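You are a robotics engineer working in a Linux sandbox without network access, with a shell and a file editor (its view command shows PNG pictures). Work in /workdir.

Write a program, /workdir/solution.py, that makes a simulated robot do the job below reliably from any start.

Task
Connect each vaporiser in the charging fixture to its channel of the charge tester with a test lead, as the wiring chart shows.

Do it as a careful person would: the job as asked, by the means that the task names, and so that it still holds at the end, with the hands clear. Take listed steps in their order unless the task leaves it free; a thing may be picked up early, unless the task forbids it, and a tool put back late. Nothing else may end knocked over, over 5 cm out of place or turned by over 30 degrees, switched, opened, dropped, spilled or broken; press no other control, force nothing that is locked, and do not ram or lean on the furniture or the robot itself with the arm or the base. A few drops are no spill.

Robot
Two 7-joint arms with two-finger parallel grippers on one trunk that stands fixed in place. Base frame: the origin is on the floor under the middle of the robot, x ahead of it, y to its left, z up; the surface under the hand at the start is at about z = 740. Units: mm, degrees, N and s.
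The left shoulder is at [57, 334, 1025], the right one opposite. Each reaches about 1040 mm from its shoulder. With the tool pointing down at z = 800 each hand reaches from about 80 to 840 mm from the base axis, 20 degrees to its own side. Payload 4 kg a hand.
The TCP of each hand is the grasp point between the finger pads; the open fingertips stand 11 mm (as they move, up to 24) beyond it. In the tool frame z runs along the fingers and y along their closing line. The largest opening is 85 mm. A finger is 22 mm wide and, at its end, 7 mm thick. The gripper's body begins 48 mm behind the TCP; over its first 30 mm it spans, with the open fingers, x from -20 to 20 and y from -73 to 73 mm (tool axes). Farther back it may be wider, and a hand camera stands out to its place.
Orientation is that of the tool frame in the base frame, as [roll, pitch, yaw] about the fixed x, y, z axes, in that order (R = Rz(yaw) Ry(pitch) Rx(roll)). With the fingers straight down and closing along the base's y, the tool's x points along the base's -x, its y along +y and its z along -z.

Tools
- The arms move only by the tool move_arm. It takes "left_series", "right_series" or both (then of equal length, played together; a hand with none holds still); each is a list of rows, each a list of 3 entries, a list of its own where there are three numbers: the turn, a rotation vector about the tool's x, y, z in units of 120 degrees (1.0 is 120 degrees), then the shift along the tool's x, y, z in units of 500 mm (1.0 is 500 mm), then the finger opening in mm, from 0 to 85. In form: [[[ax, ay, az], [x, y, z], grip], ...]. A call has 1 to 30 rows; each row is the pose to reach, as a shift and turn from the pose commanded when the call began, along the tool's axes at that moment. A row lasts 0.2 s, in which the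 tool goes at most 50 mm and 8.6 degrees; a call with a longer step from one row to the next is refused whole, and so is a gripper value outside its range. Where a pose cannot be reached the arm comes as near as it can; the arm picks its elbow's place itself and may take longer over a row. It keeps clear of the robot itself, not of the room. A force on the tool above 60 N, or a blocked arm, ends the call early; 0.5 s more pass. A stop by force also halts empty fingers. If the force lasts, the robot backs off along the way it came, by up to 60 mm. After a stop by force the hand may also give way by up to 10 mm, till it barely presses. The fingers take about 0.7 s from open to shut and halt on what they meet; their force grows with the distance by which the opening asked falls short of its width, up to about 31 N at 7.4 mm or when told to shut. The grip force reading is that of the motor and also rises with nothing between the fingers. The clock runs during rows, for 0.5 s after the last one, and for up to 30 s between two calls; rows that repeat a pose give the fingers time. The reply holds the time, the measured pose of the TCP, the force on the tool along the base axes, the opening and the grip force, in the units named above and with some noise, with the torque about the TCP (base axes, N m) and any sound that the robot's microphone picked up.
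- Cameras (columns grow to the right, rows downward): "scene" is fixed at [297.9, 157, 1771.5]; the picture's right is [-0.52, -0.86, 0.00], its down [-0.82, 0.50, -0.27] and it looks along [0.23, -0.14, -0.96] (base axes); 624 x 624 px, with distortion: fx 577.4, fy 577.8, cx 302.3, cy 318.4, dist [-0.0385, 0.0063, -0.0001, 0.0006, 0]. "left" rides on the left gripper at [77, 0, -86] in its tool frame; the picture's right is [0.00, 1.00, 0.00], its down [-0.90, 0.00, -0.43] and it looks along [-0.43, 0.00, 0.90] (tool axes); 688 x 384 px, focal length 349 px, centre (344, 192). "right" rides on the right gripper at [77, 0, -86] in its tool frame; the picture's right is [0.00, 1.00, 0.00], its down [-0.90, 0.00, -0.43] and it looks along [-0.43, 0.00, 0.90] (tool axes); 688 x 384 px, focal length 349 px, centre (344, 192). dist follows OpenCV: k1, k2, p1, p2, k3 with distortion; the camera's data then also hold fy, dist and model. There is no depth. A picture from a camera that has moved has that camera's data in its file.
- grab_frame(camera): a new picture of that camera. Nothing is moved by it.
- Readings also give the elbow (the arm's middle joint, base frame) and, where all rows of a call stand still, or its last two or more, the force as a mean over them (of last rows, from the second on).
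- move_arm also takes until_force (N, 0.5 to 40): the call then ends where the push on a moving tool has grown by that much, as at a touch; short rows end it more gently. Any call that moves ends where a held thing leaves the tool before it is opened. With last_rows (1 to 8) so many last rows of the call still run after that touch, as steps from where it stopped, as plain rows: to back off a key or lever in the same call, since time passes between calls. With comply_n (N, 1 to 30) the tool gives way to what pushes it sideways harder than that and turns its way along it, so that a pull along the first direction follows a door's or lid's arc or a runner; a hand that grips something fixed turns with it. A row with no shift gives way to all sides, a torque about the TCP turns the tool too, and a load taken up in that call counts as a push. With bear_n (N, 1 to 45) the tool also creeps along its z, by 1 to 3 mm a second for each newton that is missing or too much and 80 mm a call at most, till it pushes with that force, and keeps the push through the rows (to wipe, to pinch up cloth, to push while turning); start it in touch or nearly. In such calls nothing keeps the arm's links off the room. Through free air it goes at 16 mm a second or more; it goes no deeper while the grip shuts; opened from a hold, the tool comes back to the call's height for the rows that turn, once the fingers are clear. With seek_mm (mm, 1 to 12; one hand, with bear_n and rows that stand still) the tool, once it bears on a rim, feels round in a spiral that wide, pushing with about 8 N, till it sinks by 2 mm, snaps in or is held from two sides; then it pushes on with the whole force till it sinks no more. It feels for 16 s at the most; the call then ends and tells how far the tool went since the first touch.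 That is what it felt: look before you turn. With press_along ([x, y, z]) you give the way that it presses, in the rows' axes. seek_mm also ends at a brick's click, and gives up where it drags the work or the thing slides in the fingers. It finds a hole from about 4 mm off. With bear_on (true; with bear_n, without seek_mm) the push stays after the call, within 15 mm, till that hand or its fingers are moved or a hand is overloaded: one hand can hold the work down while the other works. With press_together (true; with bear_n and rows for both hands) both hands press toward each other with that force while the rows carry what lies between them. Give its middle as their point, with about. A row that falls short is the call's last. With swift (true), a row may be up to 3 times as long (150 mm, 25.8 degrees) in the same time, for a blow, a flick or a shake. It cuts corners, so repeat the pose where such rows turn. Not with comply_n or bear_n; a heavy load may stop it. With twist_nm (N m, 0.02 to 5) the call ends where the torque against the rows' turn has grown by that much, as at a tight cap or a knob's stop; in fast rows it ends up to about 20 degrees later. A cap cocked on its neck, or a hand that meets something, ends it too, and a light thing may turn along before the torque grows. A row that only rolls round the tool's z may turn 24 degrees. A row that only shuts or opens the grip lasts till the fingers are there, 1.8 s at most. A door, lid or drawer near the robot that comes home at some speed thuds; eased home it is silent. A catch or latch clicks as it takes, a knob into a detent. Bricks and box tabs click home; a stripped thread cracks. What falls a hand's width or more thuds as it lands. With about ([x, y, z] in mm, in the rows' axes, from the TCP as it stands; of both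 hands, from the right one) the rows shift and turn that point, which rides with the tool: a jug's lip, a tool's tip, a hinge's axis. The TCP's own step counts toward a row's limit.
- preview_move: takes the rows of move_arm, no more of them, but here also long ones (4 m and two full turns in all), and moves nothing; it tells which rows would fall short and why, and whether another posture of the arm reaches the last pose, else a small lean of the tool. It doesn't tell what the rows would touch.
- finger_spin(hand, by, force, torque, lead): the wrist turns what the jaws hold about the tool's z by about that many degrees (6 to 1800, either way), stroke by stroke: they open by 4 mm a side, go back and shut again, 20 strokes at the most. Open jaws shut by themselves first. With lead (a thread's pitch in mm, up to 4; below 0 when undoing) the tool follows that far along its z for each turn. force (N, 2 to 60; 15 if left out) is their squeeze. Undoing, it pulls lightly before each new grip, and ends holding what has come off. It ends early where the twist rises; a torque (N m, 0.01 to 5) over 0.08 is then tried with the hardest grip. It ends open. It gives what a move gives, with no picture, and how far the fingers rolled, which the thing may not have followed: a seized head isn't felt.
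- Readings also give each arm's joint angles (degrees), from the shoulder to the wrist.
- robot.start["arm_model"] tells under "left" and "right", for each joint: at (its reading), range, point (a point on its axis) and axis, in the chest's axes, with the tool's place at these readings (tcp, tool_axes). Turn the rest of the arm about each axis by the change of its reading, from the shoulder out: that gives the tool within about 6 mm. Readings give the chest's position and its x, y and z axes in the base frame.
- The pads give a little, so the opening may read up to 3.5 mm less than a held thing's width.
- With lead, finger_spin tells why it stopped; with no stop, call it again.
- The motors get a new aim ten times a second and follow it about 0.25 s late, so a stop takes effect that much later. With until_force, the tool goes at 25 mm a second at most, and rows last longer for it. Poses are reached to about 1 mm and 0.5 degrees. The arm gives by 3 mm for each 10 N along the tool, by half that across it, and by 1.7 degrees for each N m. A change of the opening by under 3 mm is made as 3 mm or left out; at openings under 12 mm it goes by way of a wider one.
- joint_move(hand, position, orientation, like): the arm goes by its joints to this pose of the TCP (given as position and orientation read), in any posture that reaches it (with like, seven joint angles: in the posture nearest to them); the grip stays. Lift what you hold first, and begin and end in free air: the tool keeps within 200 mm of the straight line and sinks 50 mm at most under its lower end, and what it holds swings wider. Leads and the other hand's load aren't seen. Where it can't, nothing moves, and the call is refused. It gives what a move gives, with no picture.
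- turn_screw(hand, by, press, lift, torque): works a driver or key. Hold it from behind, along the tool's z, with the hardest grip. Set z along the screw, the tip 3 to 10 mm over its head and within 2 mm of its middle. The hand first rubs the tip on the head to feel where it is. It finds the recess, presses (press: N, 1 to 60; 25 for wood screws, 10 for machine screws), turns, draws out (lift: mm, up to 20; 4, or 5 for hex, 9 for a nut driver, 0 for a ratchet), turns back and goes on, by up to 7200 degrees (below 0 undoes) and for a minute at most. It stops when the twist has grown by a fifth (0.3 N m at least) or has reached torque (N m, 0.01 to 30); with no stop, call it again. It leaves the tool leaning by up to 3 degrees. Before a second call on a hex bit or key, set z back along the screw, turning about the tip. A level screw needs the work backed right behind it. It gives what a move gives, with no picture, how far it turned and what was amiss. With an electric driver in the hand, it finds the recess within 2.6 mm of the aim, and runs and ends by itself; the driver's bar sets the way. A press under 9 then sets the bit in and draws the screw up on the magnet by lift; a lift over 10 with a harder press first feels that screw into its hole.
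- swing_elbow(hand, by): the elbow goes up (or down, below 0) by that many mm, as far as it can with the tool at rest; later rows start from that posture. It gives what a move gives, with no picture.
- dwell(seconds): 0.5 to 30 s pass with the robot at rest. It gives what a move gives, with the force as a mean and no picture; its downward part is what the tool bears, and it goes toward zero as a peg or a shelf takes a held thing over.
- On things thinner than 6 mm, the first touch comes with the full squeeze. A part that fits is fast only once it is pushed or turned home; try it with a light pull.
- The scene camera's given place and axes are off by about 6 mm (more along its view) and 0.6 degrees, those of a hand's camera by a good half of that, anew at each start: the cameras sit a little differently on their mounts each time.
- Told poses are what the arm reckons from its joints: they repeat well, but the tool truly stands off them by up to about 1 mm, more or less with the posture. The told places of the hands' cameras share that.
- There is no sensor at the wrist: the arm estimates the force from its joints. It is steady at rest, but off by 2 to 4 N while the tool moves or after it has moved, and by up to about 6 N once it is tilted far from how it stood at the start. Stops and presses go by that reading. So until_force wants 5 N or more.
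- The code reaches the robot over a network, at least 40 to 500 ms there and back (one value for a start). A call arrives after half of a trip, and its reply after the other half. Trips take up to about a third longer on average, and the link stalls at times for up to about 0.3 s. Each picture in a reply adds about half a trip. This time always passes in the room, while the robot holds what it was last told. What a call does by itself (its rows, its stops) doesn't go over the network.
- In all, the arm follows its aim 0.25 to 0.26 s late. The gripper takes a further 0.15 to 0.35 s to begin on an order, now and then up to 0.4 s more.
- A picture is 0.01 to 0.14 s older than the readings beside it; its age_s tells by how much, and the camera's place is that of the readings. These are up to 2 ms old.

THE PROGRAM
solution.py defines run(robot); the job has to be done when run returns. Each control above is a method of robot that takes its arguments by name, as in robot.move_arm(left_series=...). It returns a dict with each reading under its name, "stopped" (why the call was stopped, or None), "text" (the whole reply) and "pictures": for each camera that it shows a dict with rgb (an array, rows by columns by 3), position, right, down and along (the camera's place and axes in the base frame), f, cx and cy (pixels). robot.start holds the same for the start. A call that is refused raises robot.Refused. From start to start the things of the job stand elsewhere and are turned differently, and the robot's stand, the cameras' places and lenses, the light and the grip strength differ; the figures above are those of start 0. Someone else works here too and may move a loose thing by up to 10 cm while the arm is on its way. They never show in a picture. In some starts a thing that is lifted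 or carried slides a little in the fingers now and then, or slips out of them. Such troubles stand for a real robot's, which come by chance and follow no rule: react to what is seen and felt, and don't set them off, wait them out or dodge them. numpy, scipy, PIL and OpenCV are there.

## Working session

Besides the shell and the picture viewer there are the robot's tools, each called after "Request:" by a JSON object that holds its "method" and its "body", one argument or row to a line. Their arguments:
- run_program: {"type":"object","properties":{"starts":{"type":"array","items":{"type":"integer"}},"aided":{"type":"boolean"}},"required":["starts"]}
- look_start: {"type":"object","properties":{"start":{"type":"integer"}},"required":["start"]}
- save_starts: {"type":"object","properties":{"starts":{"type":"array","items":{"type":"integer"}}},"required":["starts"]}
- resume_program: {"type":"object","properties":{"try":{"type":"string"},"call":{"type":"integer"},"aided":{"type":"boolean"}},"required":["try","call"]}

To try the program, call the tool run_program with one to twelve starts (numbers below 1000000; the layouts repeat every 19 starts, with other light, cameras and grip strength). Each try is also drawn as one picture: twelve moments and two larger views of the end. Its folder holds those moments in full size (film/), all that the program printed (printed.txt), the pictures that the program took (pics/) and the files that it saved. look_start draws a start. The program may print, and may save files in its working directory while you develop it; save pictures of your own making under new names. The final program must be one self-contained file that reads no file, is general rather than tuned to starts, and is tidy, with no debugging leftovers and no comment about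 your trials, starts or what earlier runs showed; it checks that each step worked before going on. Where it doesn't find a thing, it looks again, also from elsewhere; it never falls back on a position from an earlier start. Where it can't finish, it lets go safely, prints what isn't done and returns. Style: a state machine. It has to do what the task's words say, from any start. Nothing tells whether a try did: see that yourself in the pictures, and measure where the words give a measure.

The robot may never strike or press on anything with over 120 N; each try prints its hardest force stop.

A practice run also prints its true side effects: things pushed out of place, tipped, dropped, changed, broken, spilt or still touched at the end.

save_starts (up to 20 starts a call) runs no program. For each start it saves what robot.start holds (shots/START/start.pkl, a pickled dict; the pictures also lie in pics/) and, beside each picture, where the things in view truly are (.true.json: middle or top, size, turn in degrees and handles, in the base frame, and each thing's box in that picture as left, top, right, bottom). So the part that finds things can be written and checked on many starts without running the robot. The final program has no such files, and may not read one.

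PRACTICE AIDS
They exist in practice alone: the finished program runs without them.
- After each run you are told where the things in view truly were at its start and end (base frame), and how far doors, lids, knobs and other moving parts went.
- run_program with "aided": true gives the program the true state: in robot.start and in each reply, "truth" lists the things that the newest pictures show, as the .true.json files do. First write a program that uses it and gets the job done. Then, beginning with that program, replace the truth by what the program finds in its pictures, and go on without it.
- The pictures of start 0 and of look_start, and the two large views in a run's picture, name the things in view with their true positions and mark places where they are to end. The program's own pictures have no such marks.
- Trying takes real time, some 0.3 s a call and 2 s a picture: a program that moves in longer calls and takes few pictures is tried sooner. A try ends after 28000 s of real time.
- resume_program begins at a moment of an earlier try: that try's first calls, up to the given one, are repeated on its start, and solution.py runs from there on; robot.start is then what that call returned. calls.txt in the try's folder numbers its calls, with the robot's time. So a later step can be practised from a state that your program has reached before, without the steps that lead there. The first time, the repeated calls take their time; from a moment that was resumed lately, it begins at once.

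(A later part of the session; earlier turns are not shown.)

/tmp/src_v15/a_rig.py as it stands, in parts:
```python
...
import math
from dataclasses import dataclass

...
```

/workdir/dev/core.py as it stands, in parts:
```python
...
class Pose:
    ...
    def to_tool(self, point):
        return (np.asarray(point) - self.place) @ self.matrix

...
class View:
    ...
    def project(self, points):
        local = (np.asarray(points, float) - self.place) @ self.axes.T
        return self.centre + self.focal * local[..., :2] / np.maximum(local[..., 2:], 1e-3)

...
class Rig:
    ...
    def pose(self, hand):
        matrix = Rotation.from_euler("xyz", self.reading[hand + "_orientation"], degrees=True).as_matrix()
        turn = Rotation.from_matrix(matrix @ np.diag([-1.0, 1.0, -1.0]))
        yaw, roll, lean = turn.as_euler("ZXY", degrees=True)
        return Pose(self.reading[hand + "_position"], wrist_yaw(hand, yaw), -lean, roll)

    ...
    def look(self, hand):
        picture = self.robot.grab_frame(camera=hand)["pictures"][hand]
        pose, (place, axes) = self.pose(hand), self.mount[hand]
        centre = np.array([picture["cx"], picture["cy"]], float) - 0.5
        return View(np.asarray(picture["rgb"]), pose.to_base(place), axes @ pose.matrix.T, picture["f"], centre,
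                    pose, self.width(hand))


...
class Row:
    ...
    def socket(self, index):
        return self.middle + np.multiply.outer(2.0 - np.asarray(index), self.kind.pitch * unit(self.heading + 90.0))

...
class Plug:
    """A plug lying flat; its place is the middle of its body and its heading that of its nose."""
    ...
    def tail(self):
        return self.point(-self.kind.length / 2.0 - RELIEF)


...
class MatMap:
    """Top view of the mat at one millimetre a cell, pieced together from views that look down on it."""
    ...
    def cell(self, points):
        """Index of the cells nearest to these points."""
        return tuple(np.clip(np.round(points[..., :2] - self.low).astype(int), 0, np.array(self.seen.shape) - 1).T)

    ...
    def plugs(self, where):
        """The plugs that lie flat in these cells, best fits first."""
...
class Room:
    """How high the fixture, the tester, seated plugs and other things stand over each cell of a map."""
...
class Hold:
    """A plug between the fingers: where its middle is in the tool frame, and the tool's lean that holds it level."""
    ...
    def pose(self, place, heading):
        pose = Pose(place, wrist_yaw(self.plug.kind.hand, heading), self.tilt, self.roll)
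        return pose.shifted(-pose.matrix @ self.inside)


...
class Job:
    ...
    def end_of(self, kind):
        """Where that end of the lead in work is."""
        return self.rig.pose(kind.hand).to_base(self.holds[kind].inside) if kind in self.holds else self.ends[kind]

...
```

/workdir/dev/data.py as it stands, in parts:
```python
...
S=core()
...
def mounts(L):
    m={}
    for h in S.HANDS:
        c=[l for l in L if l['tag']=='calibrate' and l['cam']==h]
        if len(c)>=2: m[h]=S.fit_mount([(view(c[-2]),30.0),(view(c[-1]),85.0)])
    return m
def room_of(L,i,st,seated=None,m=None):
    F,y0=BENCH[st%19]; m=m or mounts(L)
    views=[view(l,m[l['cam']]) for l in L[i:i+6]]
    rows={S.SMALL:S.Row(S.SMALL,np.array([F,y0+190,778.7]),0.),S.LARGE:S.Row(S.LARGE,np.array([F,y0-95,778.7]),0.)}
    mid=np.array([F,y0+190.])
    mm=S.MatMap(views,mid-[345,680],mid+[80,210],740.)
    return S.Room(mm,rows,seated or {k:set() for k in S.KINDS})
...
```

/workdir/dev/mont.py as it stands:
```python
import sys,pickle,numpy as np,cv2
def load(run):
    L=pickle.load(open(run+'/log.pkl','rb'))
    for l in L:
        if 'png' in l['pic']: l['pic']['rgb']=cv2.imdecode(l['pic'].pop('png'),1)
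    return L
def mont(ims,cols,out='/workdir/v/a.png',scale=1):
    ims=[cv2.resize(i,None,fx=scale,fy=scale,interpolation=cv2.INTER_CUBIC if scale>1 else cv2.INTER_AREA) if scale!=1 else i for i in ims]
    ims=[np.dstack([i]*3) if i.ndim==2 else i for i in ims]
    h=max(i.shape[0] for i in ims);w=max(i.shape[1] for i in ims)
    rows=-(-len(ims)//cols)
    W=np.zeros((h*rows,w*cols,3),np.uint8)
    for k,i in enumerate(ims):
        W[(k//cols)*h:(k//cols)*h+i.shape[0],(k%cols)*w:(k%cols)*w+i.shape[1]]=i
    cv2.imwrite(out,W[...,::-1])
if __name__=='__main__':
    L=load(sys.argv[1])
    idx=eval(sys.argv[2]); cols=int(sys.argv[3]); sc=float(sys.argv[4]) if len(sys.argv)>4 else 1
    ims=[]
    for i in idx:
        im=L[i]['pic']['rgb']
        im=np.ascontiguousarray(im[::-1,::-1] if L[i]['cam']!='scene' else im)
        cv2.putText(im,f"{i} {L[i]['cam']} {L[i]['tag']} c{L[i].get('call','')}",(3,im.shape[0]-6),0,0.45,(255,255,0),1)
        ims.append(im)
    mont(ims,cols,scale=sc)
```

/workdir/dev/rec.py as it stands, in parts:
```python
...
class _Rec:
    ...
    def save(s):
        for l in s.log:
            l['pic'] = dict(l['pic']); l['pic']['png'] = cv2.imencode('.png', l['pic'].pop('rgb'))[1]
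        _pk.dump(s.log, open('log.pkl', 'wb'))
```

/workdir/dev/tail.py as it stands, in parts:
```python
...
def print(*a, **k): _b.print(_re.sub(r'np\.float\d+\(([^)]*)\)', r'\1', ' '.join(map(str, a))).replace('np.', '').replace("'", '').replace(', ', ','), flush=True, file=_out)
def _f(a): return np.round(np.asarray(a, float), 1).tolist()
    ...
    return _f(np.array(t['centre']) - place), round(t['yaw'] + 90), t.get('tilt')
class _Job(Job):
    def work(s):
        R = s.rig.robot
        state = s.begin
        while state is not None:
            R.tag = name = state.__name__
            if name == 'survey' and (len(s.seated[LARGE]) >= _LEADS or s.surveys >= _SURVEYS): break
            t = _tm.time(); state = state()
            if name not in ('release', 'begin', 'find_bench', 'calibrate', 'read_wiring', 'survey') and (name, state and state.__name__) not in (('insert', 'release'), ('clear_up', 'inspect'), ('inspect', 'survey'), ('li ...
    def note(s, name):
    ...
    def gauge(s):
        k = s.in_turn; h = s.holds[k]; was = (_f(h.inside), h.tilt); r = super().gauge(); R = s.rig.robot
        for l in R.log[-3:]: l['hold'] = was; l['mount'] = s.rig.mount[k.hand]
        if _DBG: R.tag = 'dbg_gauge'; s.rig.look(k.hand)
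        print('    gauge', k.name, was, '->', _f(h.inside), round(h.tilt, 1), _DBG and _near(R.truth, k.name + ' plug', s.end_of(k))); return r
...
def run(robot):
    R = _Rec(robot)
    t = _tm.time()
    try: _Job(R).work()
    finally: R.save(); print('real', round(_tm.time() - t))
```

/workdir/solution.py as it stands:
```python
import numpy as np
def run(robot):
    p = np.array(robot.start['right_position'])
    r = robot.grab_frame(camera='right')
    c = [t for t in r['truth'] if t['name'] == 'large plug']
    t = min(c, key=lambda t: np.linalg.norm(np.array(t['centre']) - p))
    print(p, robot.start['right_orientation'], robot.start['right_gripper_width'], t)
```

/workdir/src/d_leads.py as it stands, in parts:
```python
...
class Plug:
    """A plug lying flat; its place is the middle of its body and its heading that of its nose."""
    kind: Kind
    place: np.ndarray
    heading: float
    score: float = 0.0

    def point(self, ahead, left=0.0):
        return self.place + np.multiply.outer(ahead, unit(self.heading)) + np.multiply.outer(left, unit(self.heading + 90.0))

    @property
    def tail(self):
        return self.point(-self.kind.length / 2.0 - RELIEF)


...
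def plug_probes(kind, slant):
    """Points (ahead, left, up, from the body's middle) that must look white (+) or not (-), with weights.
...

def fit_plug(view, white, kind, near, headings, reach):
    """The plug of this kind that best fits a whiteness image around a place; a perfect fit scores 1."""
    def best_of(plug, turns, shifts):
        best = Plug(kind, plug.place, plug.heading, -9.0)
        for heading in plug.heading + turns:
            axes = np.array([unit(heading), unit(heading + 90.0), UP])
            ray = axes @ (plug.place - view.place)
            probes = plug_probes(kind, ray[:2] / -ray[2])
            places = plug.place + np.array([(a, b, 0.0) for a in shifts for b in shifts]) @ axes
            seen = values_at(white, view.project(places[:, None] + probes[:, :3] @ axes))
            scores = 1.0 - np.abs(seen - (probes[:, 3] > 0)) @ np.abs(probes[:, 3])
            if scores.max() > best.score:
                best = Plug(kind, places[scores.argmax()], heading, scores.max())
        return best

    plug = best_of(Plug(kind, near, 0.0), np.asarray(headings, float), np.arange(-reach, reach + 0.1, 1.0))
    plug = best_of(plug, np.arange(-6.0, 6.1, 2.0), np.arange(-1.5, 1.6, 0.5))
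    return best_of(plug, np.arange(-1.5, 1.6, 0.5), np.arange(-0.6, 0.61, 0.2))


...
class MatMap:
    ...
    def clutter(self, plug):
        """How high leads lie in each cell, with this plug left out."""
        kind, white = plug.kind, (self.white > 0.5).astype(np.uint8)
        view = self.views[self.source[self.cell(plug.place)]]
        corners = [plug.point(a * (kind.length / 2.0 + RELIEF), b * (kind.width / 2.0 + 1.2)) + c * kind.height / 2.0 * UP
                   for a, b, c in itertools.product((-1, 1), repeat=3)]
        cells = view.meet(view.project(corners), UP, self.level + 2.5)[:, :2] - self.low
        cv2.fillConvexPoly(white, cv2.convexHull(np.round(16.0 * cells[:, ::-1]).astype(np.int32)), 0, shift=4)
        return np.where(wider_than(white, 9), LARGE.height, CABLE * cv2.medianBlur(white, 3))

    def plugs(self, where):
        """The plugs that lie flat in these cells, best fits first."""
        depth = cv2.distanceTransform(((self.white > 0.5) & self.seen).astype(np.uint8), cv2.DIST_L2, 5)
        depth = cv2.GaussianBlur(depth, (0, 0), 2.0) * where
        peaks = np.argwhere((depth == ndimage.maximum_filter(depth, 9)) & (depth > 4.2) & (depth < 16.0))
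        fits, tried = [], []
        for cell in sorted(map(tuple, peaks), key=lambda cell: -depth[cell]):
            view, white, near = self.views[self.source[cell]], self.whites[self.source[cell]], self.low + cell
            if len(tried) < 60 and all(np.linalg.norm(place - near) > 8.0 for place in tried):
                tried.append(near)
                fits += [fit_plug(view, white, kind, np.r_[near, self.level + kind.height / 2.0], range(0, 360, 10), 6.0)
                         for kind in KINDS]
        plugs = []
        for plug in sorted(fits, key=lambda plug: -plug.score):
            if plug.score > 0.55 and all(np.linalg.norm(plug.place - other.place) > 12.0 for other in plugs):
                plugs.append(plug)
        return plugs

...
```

Request:
{"method": "resume_program", "body": {
  "try": "021_start52",
  "call": 193,
  "aided": true
}}

```text
start 52: the program ran to its end; ended at 269 s after 1 calls; force stops 0; side effects: test lead b is still touched; picture: runs/024_start52/film.png
truly, at the start (base frame, mm): test lead middle [432.0, -42.0, 743.0]; small plug middle [389.0, 181.0, 744.0], turned 11.0 degrees; large plug middle [472.0, -268.0, 744.0], turned -170.0 degrees; test lead middle [424.0, 46.0, 742.0]; small plug middle [461.0, 271.0, 744.0], turned -9.0 degrees; large plug middle [387.0, -181.0, 744.0], turned 171.0 degrees; test lead middle [585.0, -13.0, 742.0]; small plug middle [613.0, 214.0, 744.0], turned -7.0 degrees; large plug middle [559.0, -243.0, 744.0], turned 173.0 degrees; test lead middle [534.0, 39.0, 742.0]; small plug middle [551.0, 267.0, 744.0], turned -4.0 degrees; large plug middle [517.0, -192.0, 744.0], turned 176.0 degrees; test lead middle [626.0, 66.0, 742.0]; small plug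 middle [629.0, 294.0, 744.0], turned -1.0 degrees; large plug middle [621.0, -165.0, 744.0], turned 179.0 degrees; pink vaporiser middle [642.0, -365.0, 795.0], turned -96.0 degrees
truly, at the end (base frame, mm): test lead middle [432.0, -42.0, 743.0]; small plug middle [389.0, 181.0, 744.0], turned 11.0 degrees; large plug middle [472.0, -268.0, 744.0], turned -170.0 degrees; test lead middle [424.0, 46.0, 742.0]; small plug middle [461.0, 271.0, 744.0], turned -9.0 degrees; large plug middle [387.0, -181.0, 744.0], turned 171.0 degrees; test lead middle [561.0, -19.0, 754.0]; small plug middle [644.0, 142.0, 780.0], turned -90.0 degrees; large plug middle [644.0, -179.0, 780.0], turned -90.0 degrees; test lead middle [559.0, 25.0, 751.0]; small plug middle [644.0, 190.0, 780.0], turned -90.0 degrees; large plug middle [637.0, -137.0, 773.0], turned -91.0 degrees; test lead middle [536.0, -18.0, 758.0]; small plug middle [644.0, 94.0, 780.0], turned -90.0 degrees; large plug middle [644.0, -95.0, 780.0], turned -90.0 degrees; teal vaporiser middle [702.0, -365.0, 795.0], turned -93.0 degrees
[ 625.7 -136.3  799.2] [-179.6, 0.0, 179.7] 16.9 {'name': 'large plug', 'centre': [637.0, -137.0, 773.0], 'size': [17.0, 9.0, 44.0], 'yaw': -91.0, 'tilt': 114, 'foot_top_z': [760.0, 787.0]}
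```

Request:
{"method": "resume_program", "body": {
  "try": "021_start52",
  "call": 189,
  "aided": true
}}

```text
start 52: the program ran to its end; ended at 265 s after 1 calls; force stops 0; side effects: test lead b is still touched; picture: runs/025_start52/film.png
truly, at the start (base frame, mm): test lead middle [432.0, -42.0, 743.0]; small plug middle [389.0, 181.0, 744.0], turned 11.0 degrees; large plug middle [472.0, -268.0, 744.0], turned -170.0 degrees; test lead middle [424.0, 46.0, 742.0]; small plug middle [461.0, 271.0, 744.0], turned -9.0 degrees; large plug middle [387.0, -181.0, 744.0], turned 171.0 degrees; test lead middle [585.0, -13.0, 742.0]; small plug middle [613.0, 214.0, 744.0], turned -7.0 degrees; large plug middle [559.0, -243.0, 744.0], turned 173.0 degrees; test lead middle [534.0, 39.0, 742.0]; small plug middle [551.0, 267.0, 744.0], turned -4.0 degrees; large plug middle [517.0, -192.0, 744.0], turned 176.0 degrees; test lead middle [626.0, 66.0, 742.0]; small plug middle [629.0, 294.0, 744.0], turned -1.0 degrees; large plug middle [621.0, -165.0, 744.0], turned 179.0 degrees; pink vaporiser middle [642.0, -365.0, 795.0], turned -96.0 degrees
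truly, at the end (base frame, mm): test lead middle [432.0, -42.0, 743.0]; small plug middle [389.0, 181.0, 744.0], turned 11.0 degrees; large plug middle [472.0, -268.0, 744.0], turned -170.0 degrees; test lead middle [424.0, 46.0, 742.0]; small plug middle [461.0, 271.0, 744.0], turned -9.0 degrees; large plug middle [387.0, -181.0, 744.0], turned 171.0 degrees; test lead middle [561.0, -19.0, 754.0]; small plug middle [644.0, 142.0, 780.0], turned -90.0 degrees; large plug middle [644.0, -179.0, 780.0], turned -90.0 degrees; test lead middle [551.0, 25.0, 765.0]; small plug middle [644.0, 190.0, 780.0], turned -90.0 degrees; large plug middle [592.0, -137.0, 839.0], turned -90.0 degrees; test lead middle [536.0, -17.0, 764.0]; small plug middle [644.0, 94.0, 780.0], turned -90.0 degrees; large plug middle [644.0, -95.0, 780.0], turned -90.0 degrees; pink vaporiser middle [642.0, -365.0, 795.0], turned -96.0 degrees
[ 580.7 -136.2  864.7] [179.9, 0.0, 179.7] 16.9 {'name': 'large plug', 'centre': [592.0, -137.0, 839.0], 'size': [17.0, 9.0, 44.0], 'yaw': -90.0, 'tilt': 114, 'foot_top_z': [825.0, 852.0]}
```

Request:
{"method": "resume_program", "body": {
  "try": "021_start52",
  "call": 181,
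  "aided": true
}}

```text
start 52: the program ran to its end; ended at 250 s after 1 calls; force stops 0; side effects: test lead a is still touched; test lead b is still touched; picture: runs/026_start52/film.png
truly, at the start (base frame, mm): test lead middle [432.0, -42.0, 743.0]; small plug middle [389.0, 181.0, 744.0], turned 11.0 degrees; large plug middle [472.0, -268.0, 744.0], turned -170.0 degrees; test lead middle [424.0, 46.0, 742.0]; small plug middle [461.0, 271.0, 744.0], turned -9.0 degrees; large plug middle [387.0, -181.0, 744.0], turned 171.0 degrees; test lead middle [585.0, -13.0, 742.0]; small plug middle [613.0, 214.0, 744.0], turned -7.0 degrees; large plug middle [559.0, -243.0, 744.0], turned 173.0 degrees; test lead middle [534.0, 39.0, 742.0]; small plug middle [551.0, 267.0, 744.0], turned -4.0 degrees; large plug middle [517.0, -192.0, 744.0], turned 176.0 degrees; test lead middle [626.0, 66.0, 742.0]; small plug middle [629.0, 294.0, 744.0], turned -1.0 degrees; large plug middle [621.0, -165.0, 744.0], turned 179.0 degrees; pink vaporiser middle [642.0, -365.0, 795.0], turned -96.0 degrees
truly, at the end (base frame, mm): test lead middle [432.0, -42.0, 743.0]; small plug middle [389.0, 181.0, 744.0], turned 11.0 degrees; large plug middle [472.0, -268.0, 744.0], turned -170.0 degrees; test lead middle [424.0, 46.0, 742.0]; small plug middle [461.0, 271.0, 744.0], turned -9.0 degrees; large plug middle [387.0, -181.0, 744.0], turned 171.0 degrees; test lead middle [560.0, -18.0, 757.0]; small plug middle [644.0, 142.0, 780.0], turned -90.0 degrees; large plug middle [644.0, -179.0, 780.0], turned -90.0 degrees; test lead middle [536.0, 30.0, 777.0]; small plug middle [520.0, 201.0, 845.0], turned 23.0 degrees; large plug middle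 [517.0, -153.0, 840.0], turned 176.0 degrees; test lead middle [537.0, -17.0, 769.0]; small plug middle [644.0, 94.0, 780.0], turned -90.0 degrees; large plug middle [644.0, -95.0, 780.0], turned -90.0 degrees; pink vaporiser middle [642.0, -365.0, 795.0], turned -96.0 degrees
[ 517.9 -141.1  866. ] [180.0, 0.0, 85.6] 16.9 {'name': 'large plug', 'centre': [517.0, -153.0, 840.0], 'size': [17.0, 9.0, 44.0], 'yaw': 176.0, 'tilt': 114, 'foot_top_z': [827.0, 854.0]}
```

```bash
cd /workdir; python3 - <<'EOF'
import re
t = open('dev/tail.py').read()
t = t.replace("""        state = s.begin
        while state is not None:
            R.tag = name = state.__name__
""", """        state = _restore(s) if _RESUME else s.begin
        while state is not None:
            R.tag = name = state.__name__
            _snap(s, name)
""")
t = t.replace("""class _Job(Job):
""", """import io as _io
_RESUME = None; _snaps = []; _rooms = []; _base = [0]
class _P(_pk.Pickler):
    def persistent_id(s, o):
        if isinstance(o, Kind): return ('kind', o.name, o.height)
        if isinstance(o, type) and globals().get(o.__name__) is o and o.__module__ == Job.__module__: return ('cls', o.__name__)
        if isinstance(o, Room): return ('room', o._idx)
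class _U(_pk.Unpickler):
    def persistent_load(s, p):
        if p[0] == 'kind': return next(k for k in globals().get('_ALLKINDS', KINDS) if k.name == p[1] and k.height == p[2])
        if p[0] == 'cls': return globals()[p[1]]
        views, low, high, level, rows, seated = _U(_io.BytesIO(s.rooms[p[1]])).load()
        for v in views: v.rgb = cv2.imdecode(v.rgb, 1)
        return Room(MatMap(views, low, high, level), rows, seated)
def _dumps(o): b = _io.BytesIO(); _P(b).dump(o); return b.getvalue()
_ri = Room.__init__
def _room_init(s, m, rows, seated):
    import copy
    _ri(s, m, rows, seated); s._idx = len(_rooms); vs = [copy.copy(v) for v in m.views]
    for v in vs: v.rgb = cv2.imencode('.png', v.rgb)[1]
    _rooms.append(_dumps((vs, m.low, m.low + m.seen.shape, m.level, rows, seated)))
Room.__init__ = _room_init
def _snap(s, name):
    _snaps.append((s.rig.robot.n, name, _dumps(({k: v for k, v in s.__dict__.items() if k != 'rig'}, s.rig.mount, s.rig.opening))))
def _restore(s):
    snaps, rooms = _pk.load(open('/workdir/runs/%s/snaps.pkl' % _RESUME[0], 'rb'))
    n, name, blob = [x for x in snaps if x[0] == _RESUME[1] and (len(_RESUME) < 3 or x[1] == _RESUME[2])][0]
    u = _U(_io.BytesIO(blob)); u.rooms = rooms; d, s.rig.mount, s.rig.opening = u.load(); s.__dict__.update(d); s.rig.robot.n = n
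    return getattr(s, _RESUME[3] if len(_RESUME) > 3 else name)
class _Job(Job):
""")
t = t.replace("finally: R.save();", "finally: R.save(); _pk.dump((_snaps, _rooms), open('snaps.pkl', 'wb'));")
open('dev/tail.py', 'w').write(t)
EOF
cat > dev/x3.py <<'EOF'
def _tr(s, hand, name, near):
    R = s.rig.robot; v = s.rig.look(hand)
    c = [t for t in R.truth or [] if t['name'] == name]
    if not c: return None
    t = min(c, key=lambda t: np.linalg.norm(np.array(t['centre']) - near))
    return _f(s.rig.pose(hand).to_tool(t['centre'])), t['yaw'], t['tilt'], round(s.rig.pose(hand).tilt, 1)
def _x(s):
    rig = s.rig; L = _pk.load(open('/workdir/runs/021_start52/log.pkl', 'rb'))
    rig.mount['right'] = [l['mount'] for l in L if 'mount' in l][0]; rig.opening['right'] = 0.0; rig.opening['left'] = 22.0
    s.rows = {SMALL: Row(SMALL, np.array([656.3, 190.1, 778.3]), 0.0), LARGE: Row(LARGE, np.array([656.3, -94.1, 778.9]), 0.0)}
    s.link = {SMALL: 2, LARGE: 3}
    s.holds = {LARGE: Hold(Plug(LARGE, np.array([517.5, -190, 744.5]), -94.0), np.array([-4.0, 0, 20.1]), 0.0, 0.0)}
    print(_tr(s, 'right', 'large plug', s.end_of(LARGE)))
    s.gauge()
    print(_tr(s, 'right', 'large plug', s.end_of(LARGE)))
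_Job.begin = _x
EOF
./build 0 9 12; cat dev/x3.py >> solution.py
```

```text
(no output)
```

Request:
{"method": "resume_program", "body": {
  "try": "021_start52",
  "call": 189,
  "aided": true
}}

```text
start 52: the program ran to its end; ended at 271 s after 9 calls; force stops 0; side effects: test lead b is still touched; picture: runs/027_start52/film.png
truly, at the start (base frame, mm): test lead middle [432.0, -42.0, 743.0]; small plug middle [389.0, 181.0, 744.0], turned 11.0 degrees; large plug middle [472.0, -268.0, 744.0], turned -170.0 degrees; test lead middle [424.0, 46.0, 742.0]; small plug middle [461.0, 271.0, 744.0], turned -9.0 degrees; large plug middle [387.0, -181.0, 744.0], turned 171.0 degrees; test lead middle [585.0, -13.0, 742.0]; small plug middle [613.0, 214.0, 744.0], turned -7.0 degrees; large plug middle [559.0, -243.0, 744.0], turned 173.0 degrees; test lead middle [534.0, 39.0, 742.0]; small plug middle [551.0, 267.0, 744.0], turned -4.0 degrees; large plug middle [517.0, -192.0, 744.0], turned 176.0 degrees; test lead middle [626.0, 66.0, 742.0]; small plug middle [629.0, 294.0, 744.0], turned -1.0 degrees; large plug middle [621.0, -165.0, 744.0], turned 179.0 degrees; pink vaporiser middle [642.0, -365.0, 795.0], turned -96.0 degrees
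truly, at the end (base frame, mm): test lead middle [432.0, -42.0, 743.0]; small plug middle [389.0, 181.0, 744.0], turned 11.0 degrees; large plug middle [472.0, -268.0, 744.0], turned -170.0 degrees; test lead middle [424.0, 46.0, 742.0]; small plug middle [461.0, 271.0, 744.0], turned -9.0 degrees; large plug middle [387.0, -181.0, 744.0], turned 171.0 degrees; test lead middle [561.0, -19.0, 754.0]; small plug middle [644.0, 142.0, 780.0], turned -90.0 degrees; large plug middle [644.0, -179.0, 780.0], turned -90.0 degrees; test lead middle [549.0, 25.0, 764.0]; small plug middle [644.0, 190.0, 780.0], turned -90.0 degrees; large plug middle [591.0, -137.0, 833.0], turned -90.0 degrees; test lead middle [534.0, -12.0, 762.0]; small plug middle [644.0, 94.0, 780.0], turned -90.0 degrees; large plug middle [644.0, -95.0, 780.0], turned -90.0 degrees; pink vaporiser middle [642.0, -365.0, 795.0], turned -96.0 degrees
```

```bash
cd /workdir; cat runs/027_start52/log.txt; ls runs/027_start52/pics; python3 - <<'EOF'
from PIL import Image
import glob
fs = sorted(glob.glob('/workdir/runs/027_start52/pics/*right.png'))[-5:-1]
ims = [Image.open(f).crop((244, 130, 444, 384)).resize((400, 508), Image.LANCZOS) for f in fs]
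o = Image.new('RGB', (400*len(ims), 508))
for i, m in enumerate(ims): o.paste(m, (400*i, 0))
o.save('/workdir/v/a.png')
EOF
```

```text
([-11.3,-0.8,25.7],-90.0,114,-0.0)
    gauge large ([-4.0,0.0,20.1],0.0) -> [-4.2,0.0,13.6] -2.5 0
([-10.8,-0.0,24.9],-90.0,112,-2.4)
[9] 270s _x -> None 
real 19
224_right.json
224_right.png
226_right.json
226_right.png
228_right.json
228_right.png
230_right.json
230_right.png
232_right.json
232_right.png
```

View /workdir/v/a.png

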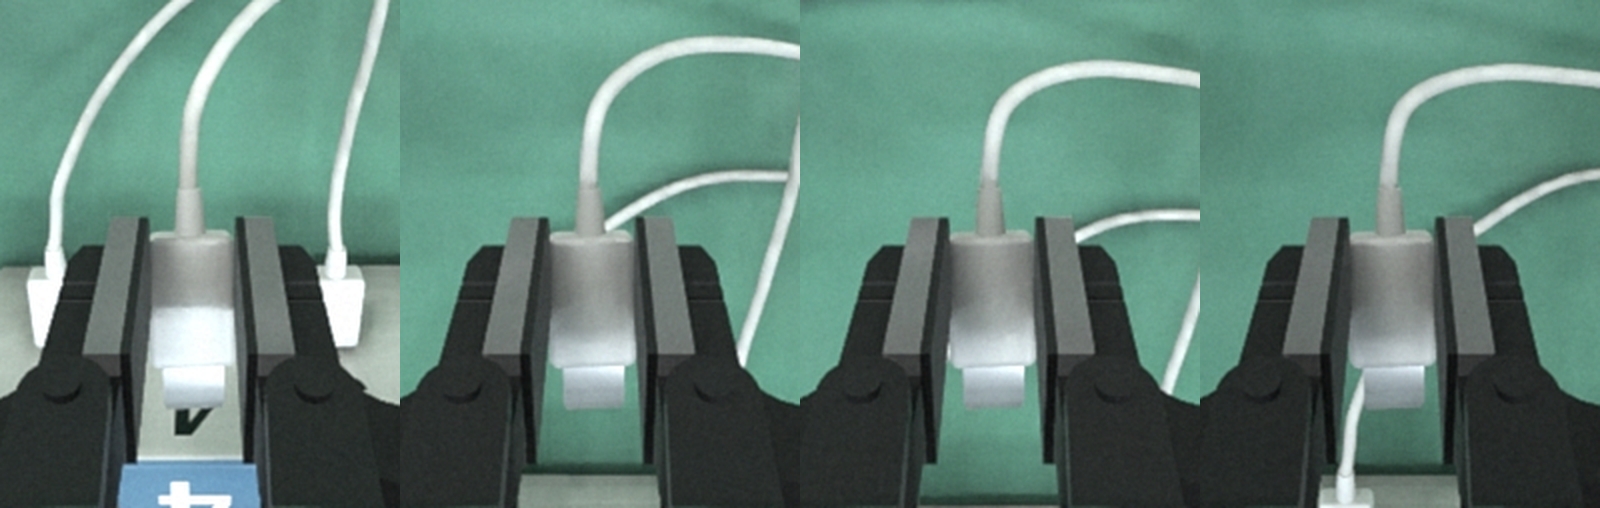

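```bash
cd /workdir; cut -c1-230 runs/021_start56/log.txt | head -44; cat /tmp/r3.py; cat dev/data.py
```

```text
[15] 19s find_sockets -> read_wiring [([657.4,139.8,779.4],0.2),([656.8,-145.1,778.8],-0.0)]
[27] 33s make_room -> rake ([605.0,-199.3,744.9],[610.0,-171.4,766.8] y-2 t25 r0,70.0)
[44] 58s make_room -> rake ([630.1,248.9,744.4],[632.2,221.6,766.8] y-4 t25 r0,50.0)
    leads [([(423,259,0.98),(417,-200,0.98)],True_),([(576,252,0.98),(533,-196,0.88)],True_),([(551,158,0.98),(566,-285,0.98)],True_),([(480,164,0.98),(453,-294,0.99)],True_),([(536,-346,0.98)],False)]
[61] 83s choose -> pick (False,False_,[([536.8,-342.5,765.3] y-90 t0 r0,27.0,0)])
[72] 100s pick -> tow ([([536.7,-342.0,765.3] y-89 t0 r0,27.0,0.96)],[16.9])
    tow large stuck [642.4,97.0,744.9] [[447.4,-438.6,894.9],[587.6,-53.4,744.9]]
    set_down large [537.0,-346.0,744.9] anchor [587.6,-53.4,744.9]
[79] 118s tow -> clear_up 
    leads [([(423,259,0.99),(417,-199,0.98)],True_),([(480,164,0.98),(453,-293,0.99)],True_),([(552,158,0.98),(570,-287,0.95)],True_),([(576,252,0.99)],False),([(603,-45,0.98)],False)]
[89] 127s choose -> pick (False,True,[([576.5,250.5,765.4] y82 t0 r0,23.0,0)])
[99] 143s pick -> tow ([([576.3,250.6,765.4] y84 t0 r0,23.0,0.94)],[13.0])
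    tow small stuck [641.8,-190.4,744.4] [[349.3,227.3,894.4],[584.4,-108.5,744.4]]
    set_down small [577.0,255.0,744.4] anchor [584.4,-108.5,744.4]
[105] 161s tow -> clear_up 
    leads [([(423,259,0.99),(417,-199,0.98)],True_),([(577,260,0.98),(530,-165,0.8)],True_),([(480,163,0.98),(453,-293,0.99)],True_),([(552,158,0.98),(566,-276,0.96)],True_),([(595,-40,0.82)],False)]
[115] 168s choose -> pick (False,False_,[([592.8,-40.9,764.8] y47 t0 r-4,23.0,3)])
    take failed [small] [[0.3,-0.5,0.1]] widths [(22.7,85.3),(7.9,85.3),(22.7,85.3)]
[128] 188s pick -> clear_up ([([594.5,-40.4,765.4] y46 t0 r0,23.0,0.62)],[22.7])
    leads [([(423,259,0.99),(417,-199,0.81)],True_),([(552,158,0.98),(566,-276,0.95)],True_),([(577,261,0.98),(530,-165,0.77)],True_),([(480,164,0.97),(453,-293,0.99)],True_),([(596,-42,0.79)],False)]
[137] 195s choose -> pick (False,False_,[([594.4,-42.8,764.8] y45 t0 r-4,23.0,3)])
    take failed [small] [[0.1,-0.7,1.2]] widths [(23.0,85.3),(7.9,85.3),(22.7,85.3)]
[146] 212s pick -> clear_up ([([593.1,-38.7,764.8] y47 t0 r-4,23.0,0.62)],[22.7])
    leads [([(480,163,0.99),(453,-293,0.98)],True_),([(423,259,0.98),(417,-199,0.97)],True_),([(577,261,0.98),(530,-165,0.8)],True_),([(552,157,0.96),(566,-276,0.94)],True_),([(596,-40,0.78)],False)]
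[155] 218s choose -> pick (False,False_,[([593.7,-41.2,764.8] y46 t0 r-4,23.0,3)])
    take failed [small] [[1.2,0.0,1.2]] widths [(23.0,85.3),(7.9,85.3),(22.7,85.3)]
[166] 237s pick -> clear_up ([([592.9,-37.4,764.8] y48 t0 r-4,23.0,0.62)],[22.7])
    leads [([(423,259,0.99),(416,-200,0.98)],True_),([(577,260,0.98),(530,-165,0.79)],True_),([(552,158,0.98),(566,-276,0.95)],True_),([(480,164,0.98),(453,-294,0.99)],True_),([(595,-39,0.81)],False)]
[175] 244s choose -> pick (False,False_,[([592.8,-39.7,764.8] y47 t0 r-4,23.0,3)])
    take failed [small] [[-0.2,0.3,1.4]] widths [(23.0,85.3),(7.9,85.3),(22.7,85.3)]
[185] 260s pick -> clear_up ([([591.6,-37.0,764.8] y50 t0 r-4,23.0,0.61)],[22.7])
    leads [([(422,259,0.99),(416,-200,0.8)],True_),([(552,158,0.98),(566,-276,0.94)],True_),([(577,260,0.98),(529,-166,0.76)],True_),([(480,164,0.97),(453,-294,0.99)],True_),([(594,-38,0.8)],False)]
[194] 268s choose -> pick (False,False_,[([592.3,-38.6,764.8] y48 t0 r-4,23.0,3)])
    take failed [small] [[0.2,0.5,-0.1]] widths [(23.0,85.3),(7.9,85.3),(22.7,85.3)]
[207] 288s pick -> clear_up ([([592.1,-36.7,765.4] y50 t0 r0,23.0,0.62)],[22.7])
    leads [([(423,259,0.99),(417,-200,0.97)],True_),([(480,164,0.98),(453,-294,0.98)],True_),([(578,260,0.97),(530,-165,0.8)],True_),([(552,158,0.97),(566,-276,0.95)],True_),([(593,-37,0.77)],False)]
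[216] 296s choose -> pick (False,False_,[([592.3,-39.1,765.4] y50 t0 r0,23.0,0)])
    take failed [small] [[0.0,-0.1,0.4]] widths [(23.0,85.3),(7.9,85.3),(22.7,85.3)]
[227] 315s pick -> clear_up ([([590.9,-35.9,765.4] y52 t0 r0,23.0,0.62)],[22.7])
    leads [([(423,259,0.99),(417,-199,0.98)],True_),([(577,261,0.98),(529,-165,0.8)],True_),([(480,163,0.98),(453,-293,0.99)],True_),([(552,157,0.97),(566,-276,0.95)],True_),([(593,-37,0.8)],False)]
[236] 323s choose -> pick (True_,False_,[([578.4,259.2,765.4] y108 t0 r0,23.0,0),([529.5,-161.2,768.3] y-84 t0 r0,27.0,9)])
[248] 345s pick -> lift ([([578.4,258.3,765.4] y108 t0 r0,23.0,0.95),([529.6,-161.7,768.3] y-86 t0 r0,27.0,0.86)],[13.3,16.9])
   [251] move_arm stopped: None heard: thud
[251] 351s carry -> clear_up 
from data import *
import sys
ims=[]
for a in sys.argv[1:]:
    run,k=a.split(':'); run='runs/'+run; L=load(run); st=int(run.split('start')[1]); i=[i for i,l in enumerate(L) if l['tag']=='survey'][6*int(k)]
    r=room_of(L,i,st); P=r.map.plugs(r.floor); im=show_room(r,P)
    for t in {tuple(t['centre']):t for l in L for t in l['truth'] or [] if 'vapor' in t['name'] and t['centre'][1]<BENCH[st%19][1]-250}.values():
        c=np.array(t['centre'][:2])-r.map.low; cv2.circle(im,(int(im.shape[1]-c[1]),int(im.shape[0]-c[0])),5,(0,255,255),-1)
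        if len(ims)==0: print(t)
    ims.append(im)
mont(ims,2,scale=0.75)
import sys,glob,numpy as np,cv2,importlib.util
sys.path.insert(0,'/workdir/dev')
from mont import load,mont
np.set_printoptions(suppress=True,linewidth=200,precision=2)
def core():
    src=''.join(open(f).read() for f in sorted(glob.glob('/workdir/src/*.py')))
    open('/workdir/dev/core.py','w').write(src)
    import core as c
    return c
S=core()
BENCH={0:(607,0),1:(507,0),2:(557,-100),3:(657,-50),4:(607,-50),5:(507,-100),6:(607,100),7:(657,50),8:(607,100),9:(557,-50),10:(507,-50),11:(657,50),12:(607,-50),13:(607,-50),14:(657,0),15:(507,50),16:(657,0),17:(557,50),18:(657,-50)}
RUNS={int(r.split('start')[1]):r for r in sorted(glob.glob('/workdir/runs/009_*')+glob.glob('/workdir/runs/010_*')+glob.glob('/workdir/runs/011_*'))}
class Fake:
    def __init__(s,l): s.start=l['state']; s.l=l
    def grab_frame(s,camera): return {'pictures':{camera:s.l['pic']}}
def view(l,mount=None):
    rig=S.Rig(Fake(l))
    if mount is not None: rig.mount[l['cam']]=mount
    v=rig.look(l['cam']); v.pose=rig.pose(l['cam']); v.width=rig.width(l['cam']); v.hand=l['cam']
    return v
def up(im): return np.ascontiguousarray(im[::-1,::-1])
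def mounts(L):
    m={}
    for h in S.HANDS:
        c=[l for l in L if l['tag']=='calibrate' and l['cam']==h]
        if len(c)>=2: m[h]=S.fit_mount([(view(c[-2]),30.0),(view(c[-1]),85.0)])
    return m
def room_of(L,i,st,seated=None,m=None):
    F,y0=BENCH[st%19]; m=m or mounts(L)
    views=[view(l,m[l['cam']]) for l in L[i:i+6]]
    rows={S.SMALL:S.Row(S.SMALL,np.array([F,y0+190,778.7]),0.),S.LARGE:S.Row(S.LARGE,np.array([F,y0-95,778.7]),0.)}
    mid=np.array([F,y0+190.])
    mm=S.MatMap(views,mid-[345,680],mid+[80,210],740.)
    return S.Room(mm,rows,seated or {k:set() for k in S.KINDS})
def show_room(room,plugs=()):
    mm=room.map
    im=np.dstack([mm.white*255,np.maximum(mm.white*255,room.floor*70),np.maximum(mm.white*255,room.heights*2)]).astype(np.uint8)
    for p in plugs:
        c=(p.place[:2]-mm.low); cv2.circle(im,(int(c[1]),int(c[0])),12,(255,0,0) if p.kind is S.SMALL else (255,255,0),1)
    return up(im)
def show_room(room,plugs=()):
    mm=room.map; w=mm.white*160
    im=np.dstack([w,np.maximum(w,room.floor*70),w]).astype(np.uint8)
    im[...,2]=np.where(room.heights>0,120+room.heights,im[...,2]); im[...,0]=np.where(room.heights>100,255,im[...,0]); im[~mm.seen]//=2
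    for p in plugs:
        c=(p.place[:2]-mm.low); cv2.circle(im,(int(c[1]),int(c[0])),12,(255,0,0) if p.kind is S.SMALL else (255,255,0),1)
    return up(im)
```

```bash
cd /workdir; cp -r src src_bak5; python3 - <<'EOF'
def edit(path, pairs):
    t = open(path).read()
    for a, b in pairs:
        assert t.count(a) == 1, (path, t.count(a), a)
        t = t.replace(a, b)
    open(path, 'w').write(t)

edit('src/d_leads.py', [
('''    """A plug lying flat; its place is the middle of its body and its heading that of its nose."""
    kind: Kind
    place: np.ndarray
    heading: float
    score: float = 0.0
''', '''    """A level plug; its place is the middle of its body and its heading that of its nose."""
    kind: Kind
    place: np.ndarray
    heading: float
    score: float = 0.0
    on_side: bool = False

    @property
    def shape(self):
        """Its measures as it lies."""
        kind = self.kind
        return replace(kind, width=kind.height, height=kind.width, nose_width=kind.socket[1] - 2.3) if self.on_side else kind
'''),
('''def fit_plug(view, white, kind, near, headings, reach):
    """The plug of this kind that best fits a whiteness image around a place; a perfect fit scores 1."""
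    def best_of(plug, turns, shifts):
        best = Plug(kind, plug.place, plug.heading, -9.0)
''', '''def fit_plug(view, white, guess, turns, reach):
    """The plug that best fits a whiteness image, of those so far turned and shifted from a guess. A perfect fit scores 1."""
    def best_of(plug, turns, shifts):
        best = replace(plug, score=-9.0)
'''),
("probes = plug_probes(kind, ray[:2] / -ray[2])", "probes = plug_probes(plug.shape, ray[:2] / -ray[2])"),
("best = Plug(kind, places[scores.argmax()], heading, scores.max())", "best = replace(plug, place=places[scores.argmax()], heading=heading, score=scores.max())"),
("plug = best_of(Plug(kind, near, 0.0), np.asarray(headings, float), np.arange(-reach, reach + 0.1, 1.0))", "plug = best_of(guess, np.asarray(turns, float), np.arange(-reach, reach + 0.1, 1.0))"),
("kind, white = plug.kind, (self.white > 0.5).astype(np.uint8)", "kind, white = plug.shape, (self.white > 0.5).astype(np.uint8)"),
('''"""The plugs that lie flat in these cells, best fits first."""''', '''"""The plugs that lie in these cells, best fits first."""'''),
('''                fits += [fit_plug(view, white, kind, np.r_[near, self.level + kind.height / 2.0], range(0, 360, 10), 6.0)
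                         for kind in KINDS]
''', '''                for kind, on_side in itertools.product(KINDS, (False, True)):
                    middle = np.r_[near, self.level + (kind.width if on_side else kind.height) / 2.0]
                    fits.append(fit_plug(view, white, Plug(kind, middle, 0.0, on_side=on_side), range(0, 360, 10), 6.0))
'''),
])
edit('src/a_rig.py', [("from dataclasses import dataclass", "from dataclasses import dataclass, replace")])
EOF
cat /tmp/ev.py; cat py
```

```text
from data import *
import multiprocessing as mp
def mounts(L):
    m={}
    for h in S.HANDS:
        c=[l for l in L if l['tag']=='calibrate' and l['cam']==h]
        if len(c)>=2: m[h]=S.fit_mount([(view(c[-2]),30.0),(view(c[-1]),85.0)])
    return m
def one(r):
    try: L=load(r)
    except Exception as e: return r+' nolog'
    st=int(r.split('start')[1]); F,y0=BENCH[st%19]
    m=mounts(L)
    sv=[l for l in L if l['tag']=='survey'][:6]
    if len(sv)<6 or len(m)<2: return r+' nosurvey'
    views=[view(l,m[l['cam']]) for l in sv]
    rows={S.SMALL:S.Row(S.SMALL,np.array([F,y0+190,778.7]),0.),S.LARGE:S.Row(S.LARGE,np.array([F,y0-95,778.7]),0.)}
    mid=np.array([F,y0+190.])
    mm=S.MatMap(views,mid-[345,680],mid+[80,210],740.)
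    room=S.Room(mm,rows,{k:set() for k in S.KINDS})
    P=mm.plugs(room.floor)
    T=[t for l in sv for t in (l['truth'] or []) if 'plug' in t['name']]
    good=[];bad=[]
    for p in P:
        ok=any(t['name'].startswith(p.kind.name) and np.linalg.norm(np.array(t['centre'])-p.place)<6 for t in T)
        (good if ok else bad).append(round(p.score,2))
    matred=[int(np.percentile(v.rgb[...,0][S.bareness(v)&(S.whiteness(v)<2)],99)) for v in views[2:4]]
    return '%s n=%d min %s bad %s matred %s'%(r,len(good),sorted(good)[:3],bad,matred)
if __name__=='__main__':
    rs=sorted(glob.glob('runs/01[3-9]_*')+glob.glob('runs/02*'))
    with mp.Pool(8) as p:
        for o in p.imap(one,rs): print(o.replace('np.float64','').replace('runs/',''))
#!/bin/bash
PYTHONPATH=/workdir/dev:$PYTHONPATH exec python3 "$@"
```

```bash
cd /workdir; nproc; cat > /tmp/ev2.py <<'EOF'
from data import *
import multiprocessing as mp, time
def one(a):
    r,ks=a
    try: L=load(r)
    except Exception as e: return ''
    st=int(r.split('start')[1]); m=mounts(L); idx=[i for i,l in enumerate(L) if l['tag']=='survey'][::6]
    if len(m)<2: return ''
    out=[]
    for k in ks:
        if k>=len(idx): break
        room=room_of(L,idx[k],st,m=m); t0=time.time(); P=room.map.plugs(room.floor); dt=time.time()-t0
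        T=[t for l in L[idx[k]:idx[k]+6] for t in (l['truth'] or []) if 'plug' in t['name']]
        s=[]
        for p in P:
            near=[t for t in T if np.linalg.norm(np.array(t['centre'][:2])-p.place[:2])<7]
            ok=[t for t in near if t['name'].startswith(p.kind.name)]
            side=bool(ok) and ok[0]['centre'][2]>740+p.kind.height/2+1.6 and ok[0]['centre'][2]<752
            if not ok or p.on_side or side:
                s.append('%s%s%s(%d,%d)%.2f%s'%('' if ok else 'BAD' if not near else 'KIND',p.kind.name[0],'^' if p.on_side else '_',p.place[0],p.place[1],p.score,' z%d'%ok[0]['centre'][2] if ok else ''))
        if s: out.append('%s:%d %.1fs %s'%(r[5:],k,dt,' '.join(s)))
    return '\n'.join(out)
if __name__=='__main__':
    rs=[(r,range(0,12,1) if r.endswith(('021_start56','021_start52')) else (0,2)) for r in sorted(glob.glob('runs/017_*')+glob.glob('runs/021*'))]
    with mp.Pool(8) as p:
        for o in p.imap(one,rs):
            if o: print(o)
EOF
time ./py /tmp/ev2.py 2>&1 | cut -c1-260
```

```text
2
017_start11:2 6.9s BADs^(654,146)0.58
017_start18:2 7.7s s_(593,207)0.96 z746
017_start4:0 5.7s s_(583,128)0.74 z746
017_start7:0 10.1s s_(646,209)0.73 z746 BADs^(662,-68)0.57
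017_start7:2 8.9s BADl^(664,-89)0.58
021_start42:0 7.2s s_(583,130)0.75 z746
021_start42:2 7.4s s_(583,130)0.89 z746
021_start45:0 8.6s s_(647,208)0.74 z746
021_start46:0 8.6s s_(458,295)0.75 z746
021_start46:2 5.5s s_(460,301)0.74 z746
021_start52:5 1.4s BADs^(659,-160)0.55
021_start52:6 0.9s s_(556,234)0.95 z747
021_start52:7 1.0s s_(556,234)0.96 z747
021_start52:8 1.4s s_(557,236)0.91 z747 BADs^(655,98)0.59 BADs^(658,-158)0.58
021_start52:9 1.3s s_(556,234)0.95 z747 BADs^(659,-159)0.56
021_start52:10 1.0s s_(556,234)0.95 z747
021_start52:11 0.7s s_(556,234)0.91 z747 BADs^(659,-159)0.56
021_start56:3 1.8s l^(540,-367)0.91 z752 KINDs^(539,-199)0.68 BADs^(533,-138)0.66
021_start56:4 1.4s s_(595,-40)0.82 z746 BADs_(526,-178)0.63
021_start56:5 1.6s s_(597,-42)0.80 z746 BADs^(526,-177)0.67
021_start56:6 1.4s s_(596,-41)0.78 z746 BADs_(526,-177)0.65
021_start56:7 1.4s s_(595,-39)0.82 z746
021_start56:8 1.4s s_(595,-38)0.80 z746
021_start56:9 1.6s s^(592,-37)0.78 z746
021_start56:10 1.6s s_(593,-38)0.80 z746 BADs_(527,-177)0.62
021_start56:11 1.4s s_(553,-34)0.97 z746 s_(524,193)0.92 z748
real	1m7.964s
user	2m3.701s
sys	0m4.217s
```

```bash
cd /workdir; cat > /tmp/q.py <<'EOF'
from data import *
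from scipy import ndimage
r='runs/021_start56'; L=load(r); m=mounts(L); idx=[i for i,l in enumerate(L) if l['tag']=='survey'][::6]; ims=[]
for k in (3,4,5,6):
    room=room_of(L,idx[k],56,m=m); mm=room.map
    T={tuple(t['centre']) for l in L[idx[k]:idx[k]+6] for t in (l['truth'] or []) if 'large plug' in t['name'] and t['centre'][1]<-320}
    depth=cv2.GaussianBlur(cv2.distanceTransform(((mm.white>0.5)&mm.seen).astype(np.uint8),cv2.DIST_L2,5),(0,0),2.0)
    for c in T:
        i,j=mm.cell(np.array(c)); print(k,c,depth[i-6:i+7,j-6:j+7].max(),room.floor[i,j])
        v,w=mm.views[mm.source[i,j]],mm.whites[mm.source[i,j]]
        print([(kind.name,s,round(S.fit_plug(v,w,S.Plug(kind,np.r_[c[:2],740+(kind.width if s else kind.height)/2],0.,on_side=s),range(0,360,10),6.).score,2)) for kind in S.KINDS for s in (False,True)])
        u,vv=v.project(np.array(c)).astype(int); ims.append(cv2.resize(v.rgb[max(vv-50,0):vv+50,u-50:u+50],(300,300),interpolation=cv2.INTER_CUBIC))
mont(ims,4)
EOF
./py /tmp/q.py
```

```text
3 (541.0, -369.0, 752.0) 4.4456058 True
[('small', False, np.float64(0.62)), ('small', True, np.float64(0.68)), ('large', False, np.float64(0.51)), ('large', True, np.float64(0.91))]
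4 (543.0, -367.0, 749.0) 4.1635017 True
[('small', False, np.float64(0.63)), ('small', True, np.float64(0.71)), ('large', False, np.float64(0.54)), ('large', True, np.float64(0.96))]
5 (543.0, -367.0, 749.0) 4.0446596 True
[('small', False, np.float64(0.63)), ('small', True, np.float64(0.82)), ('large', False, np.float64(0.54)), ('large', True, np.float64(0.95))]
6 (543.0, -367.0, 749.0) 4.086291 True
[('small', False, np.float64(0.62)), ('small', True, np.float64(0.81)), ('large', False, np.float64(0.53)), ('large', True, np.float64(0.96))]
```

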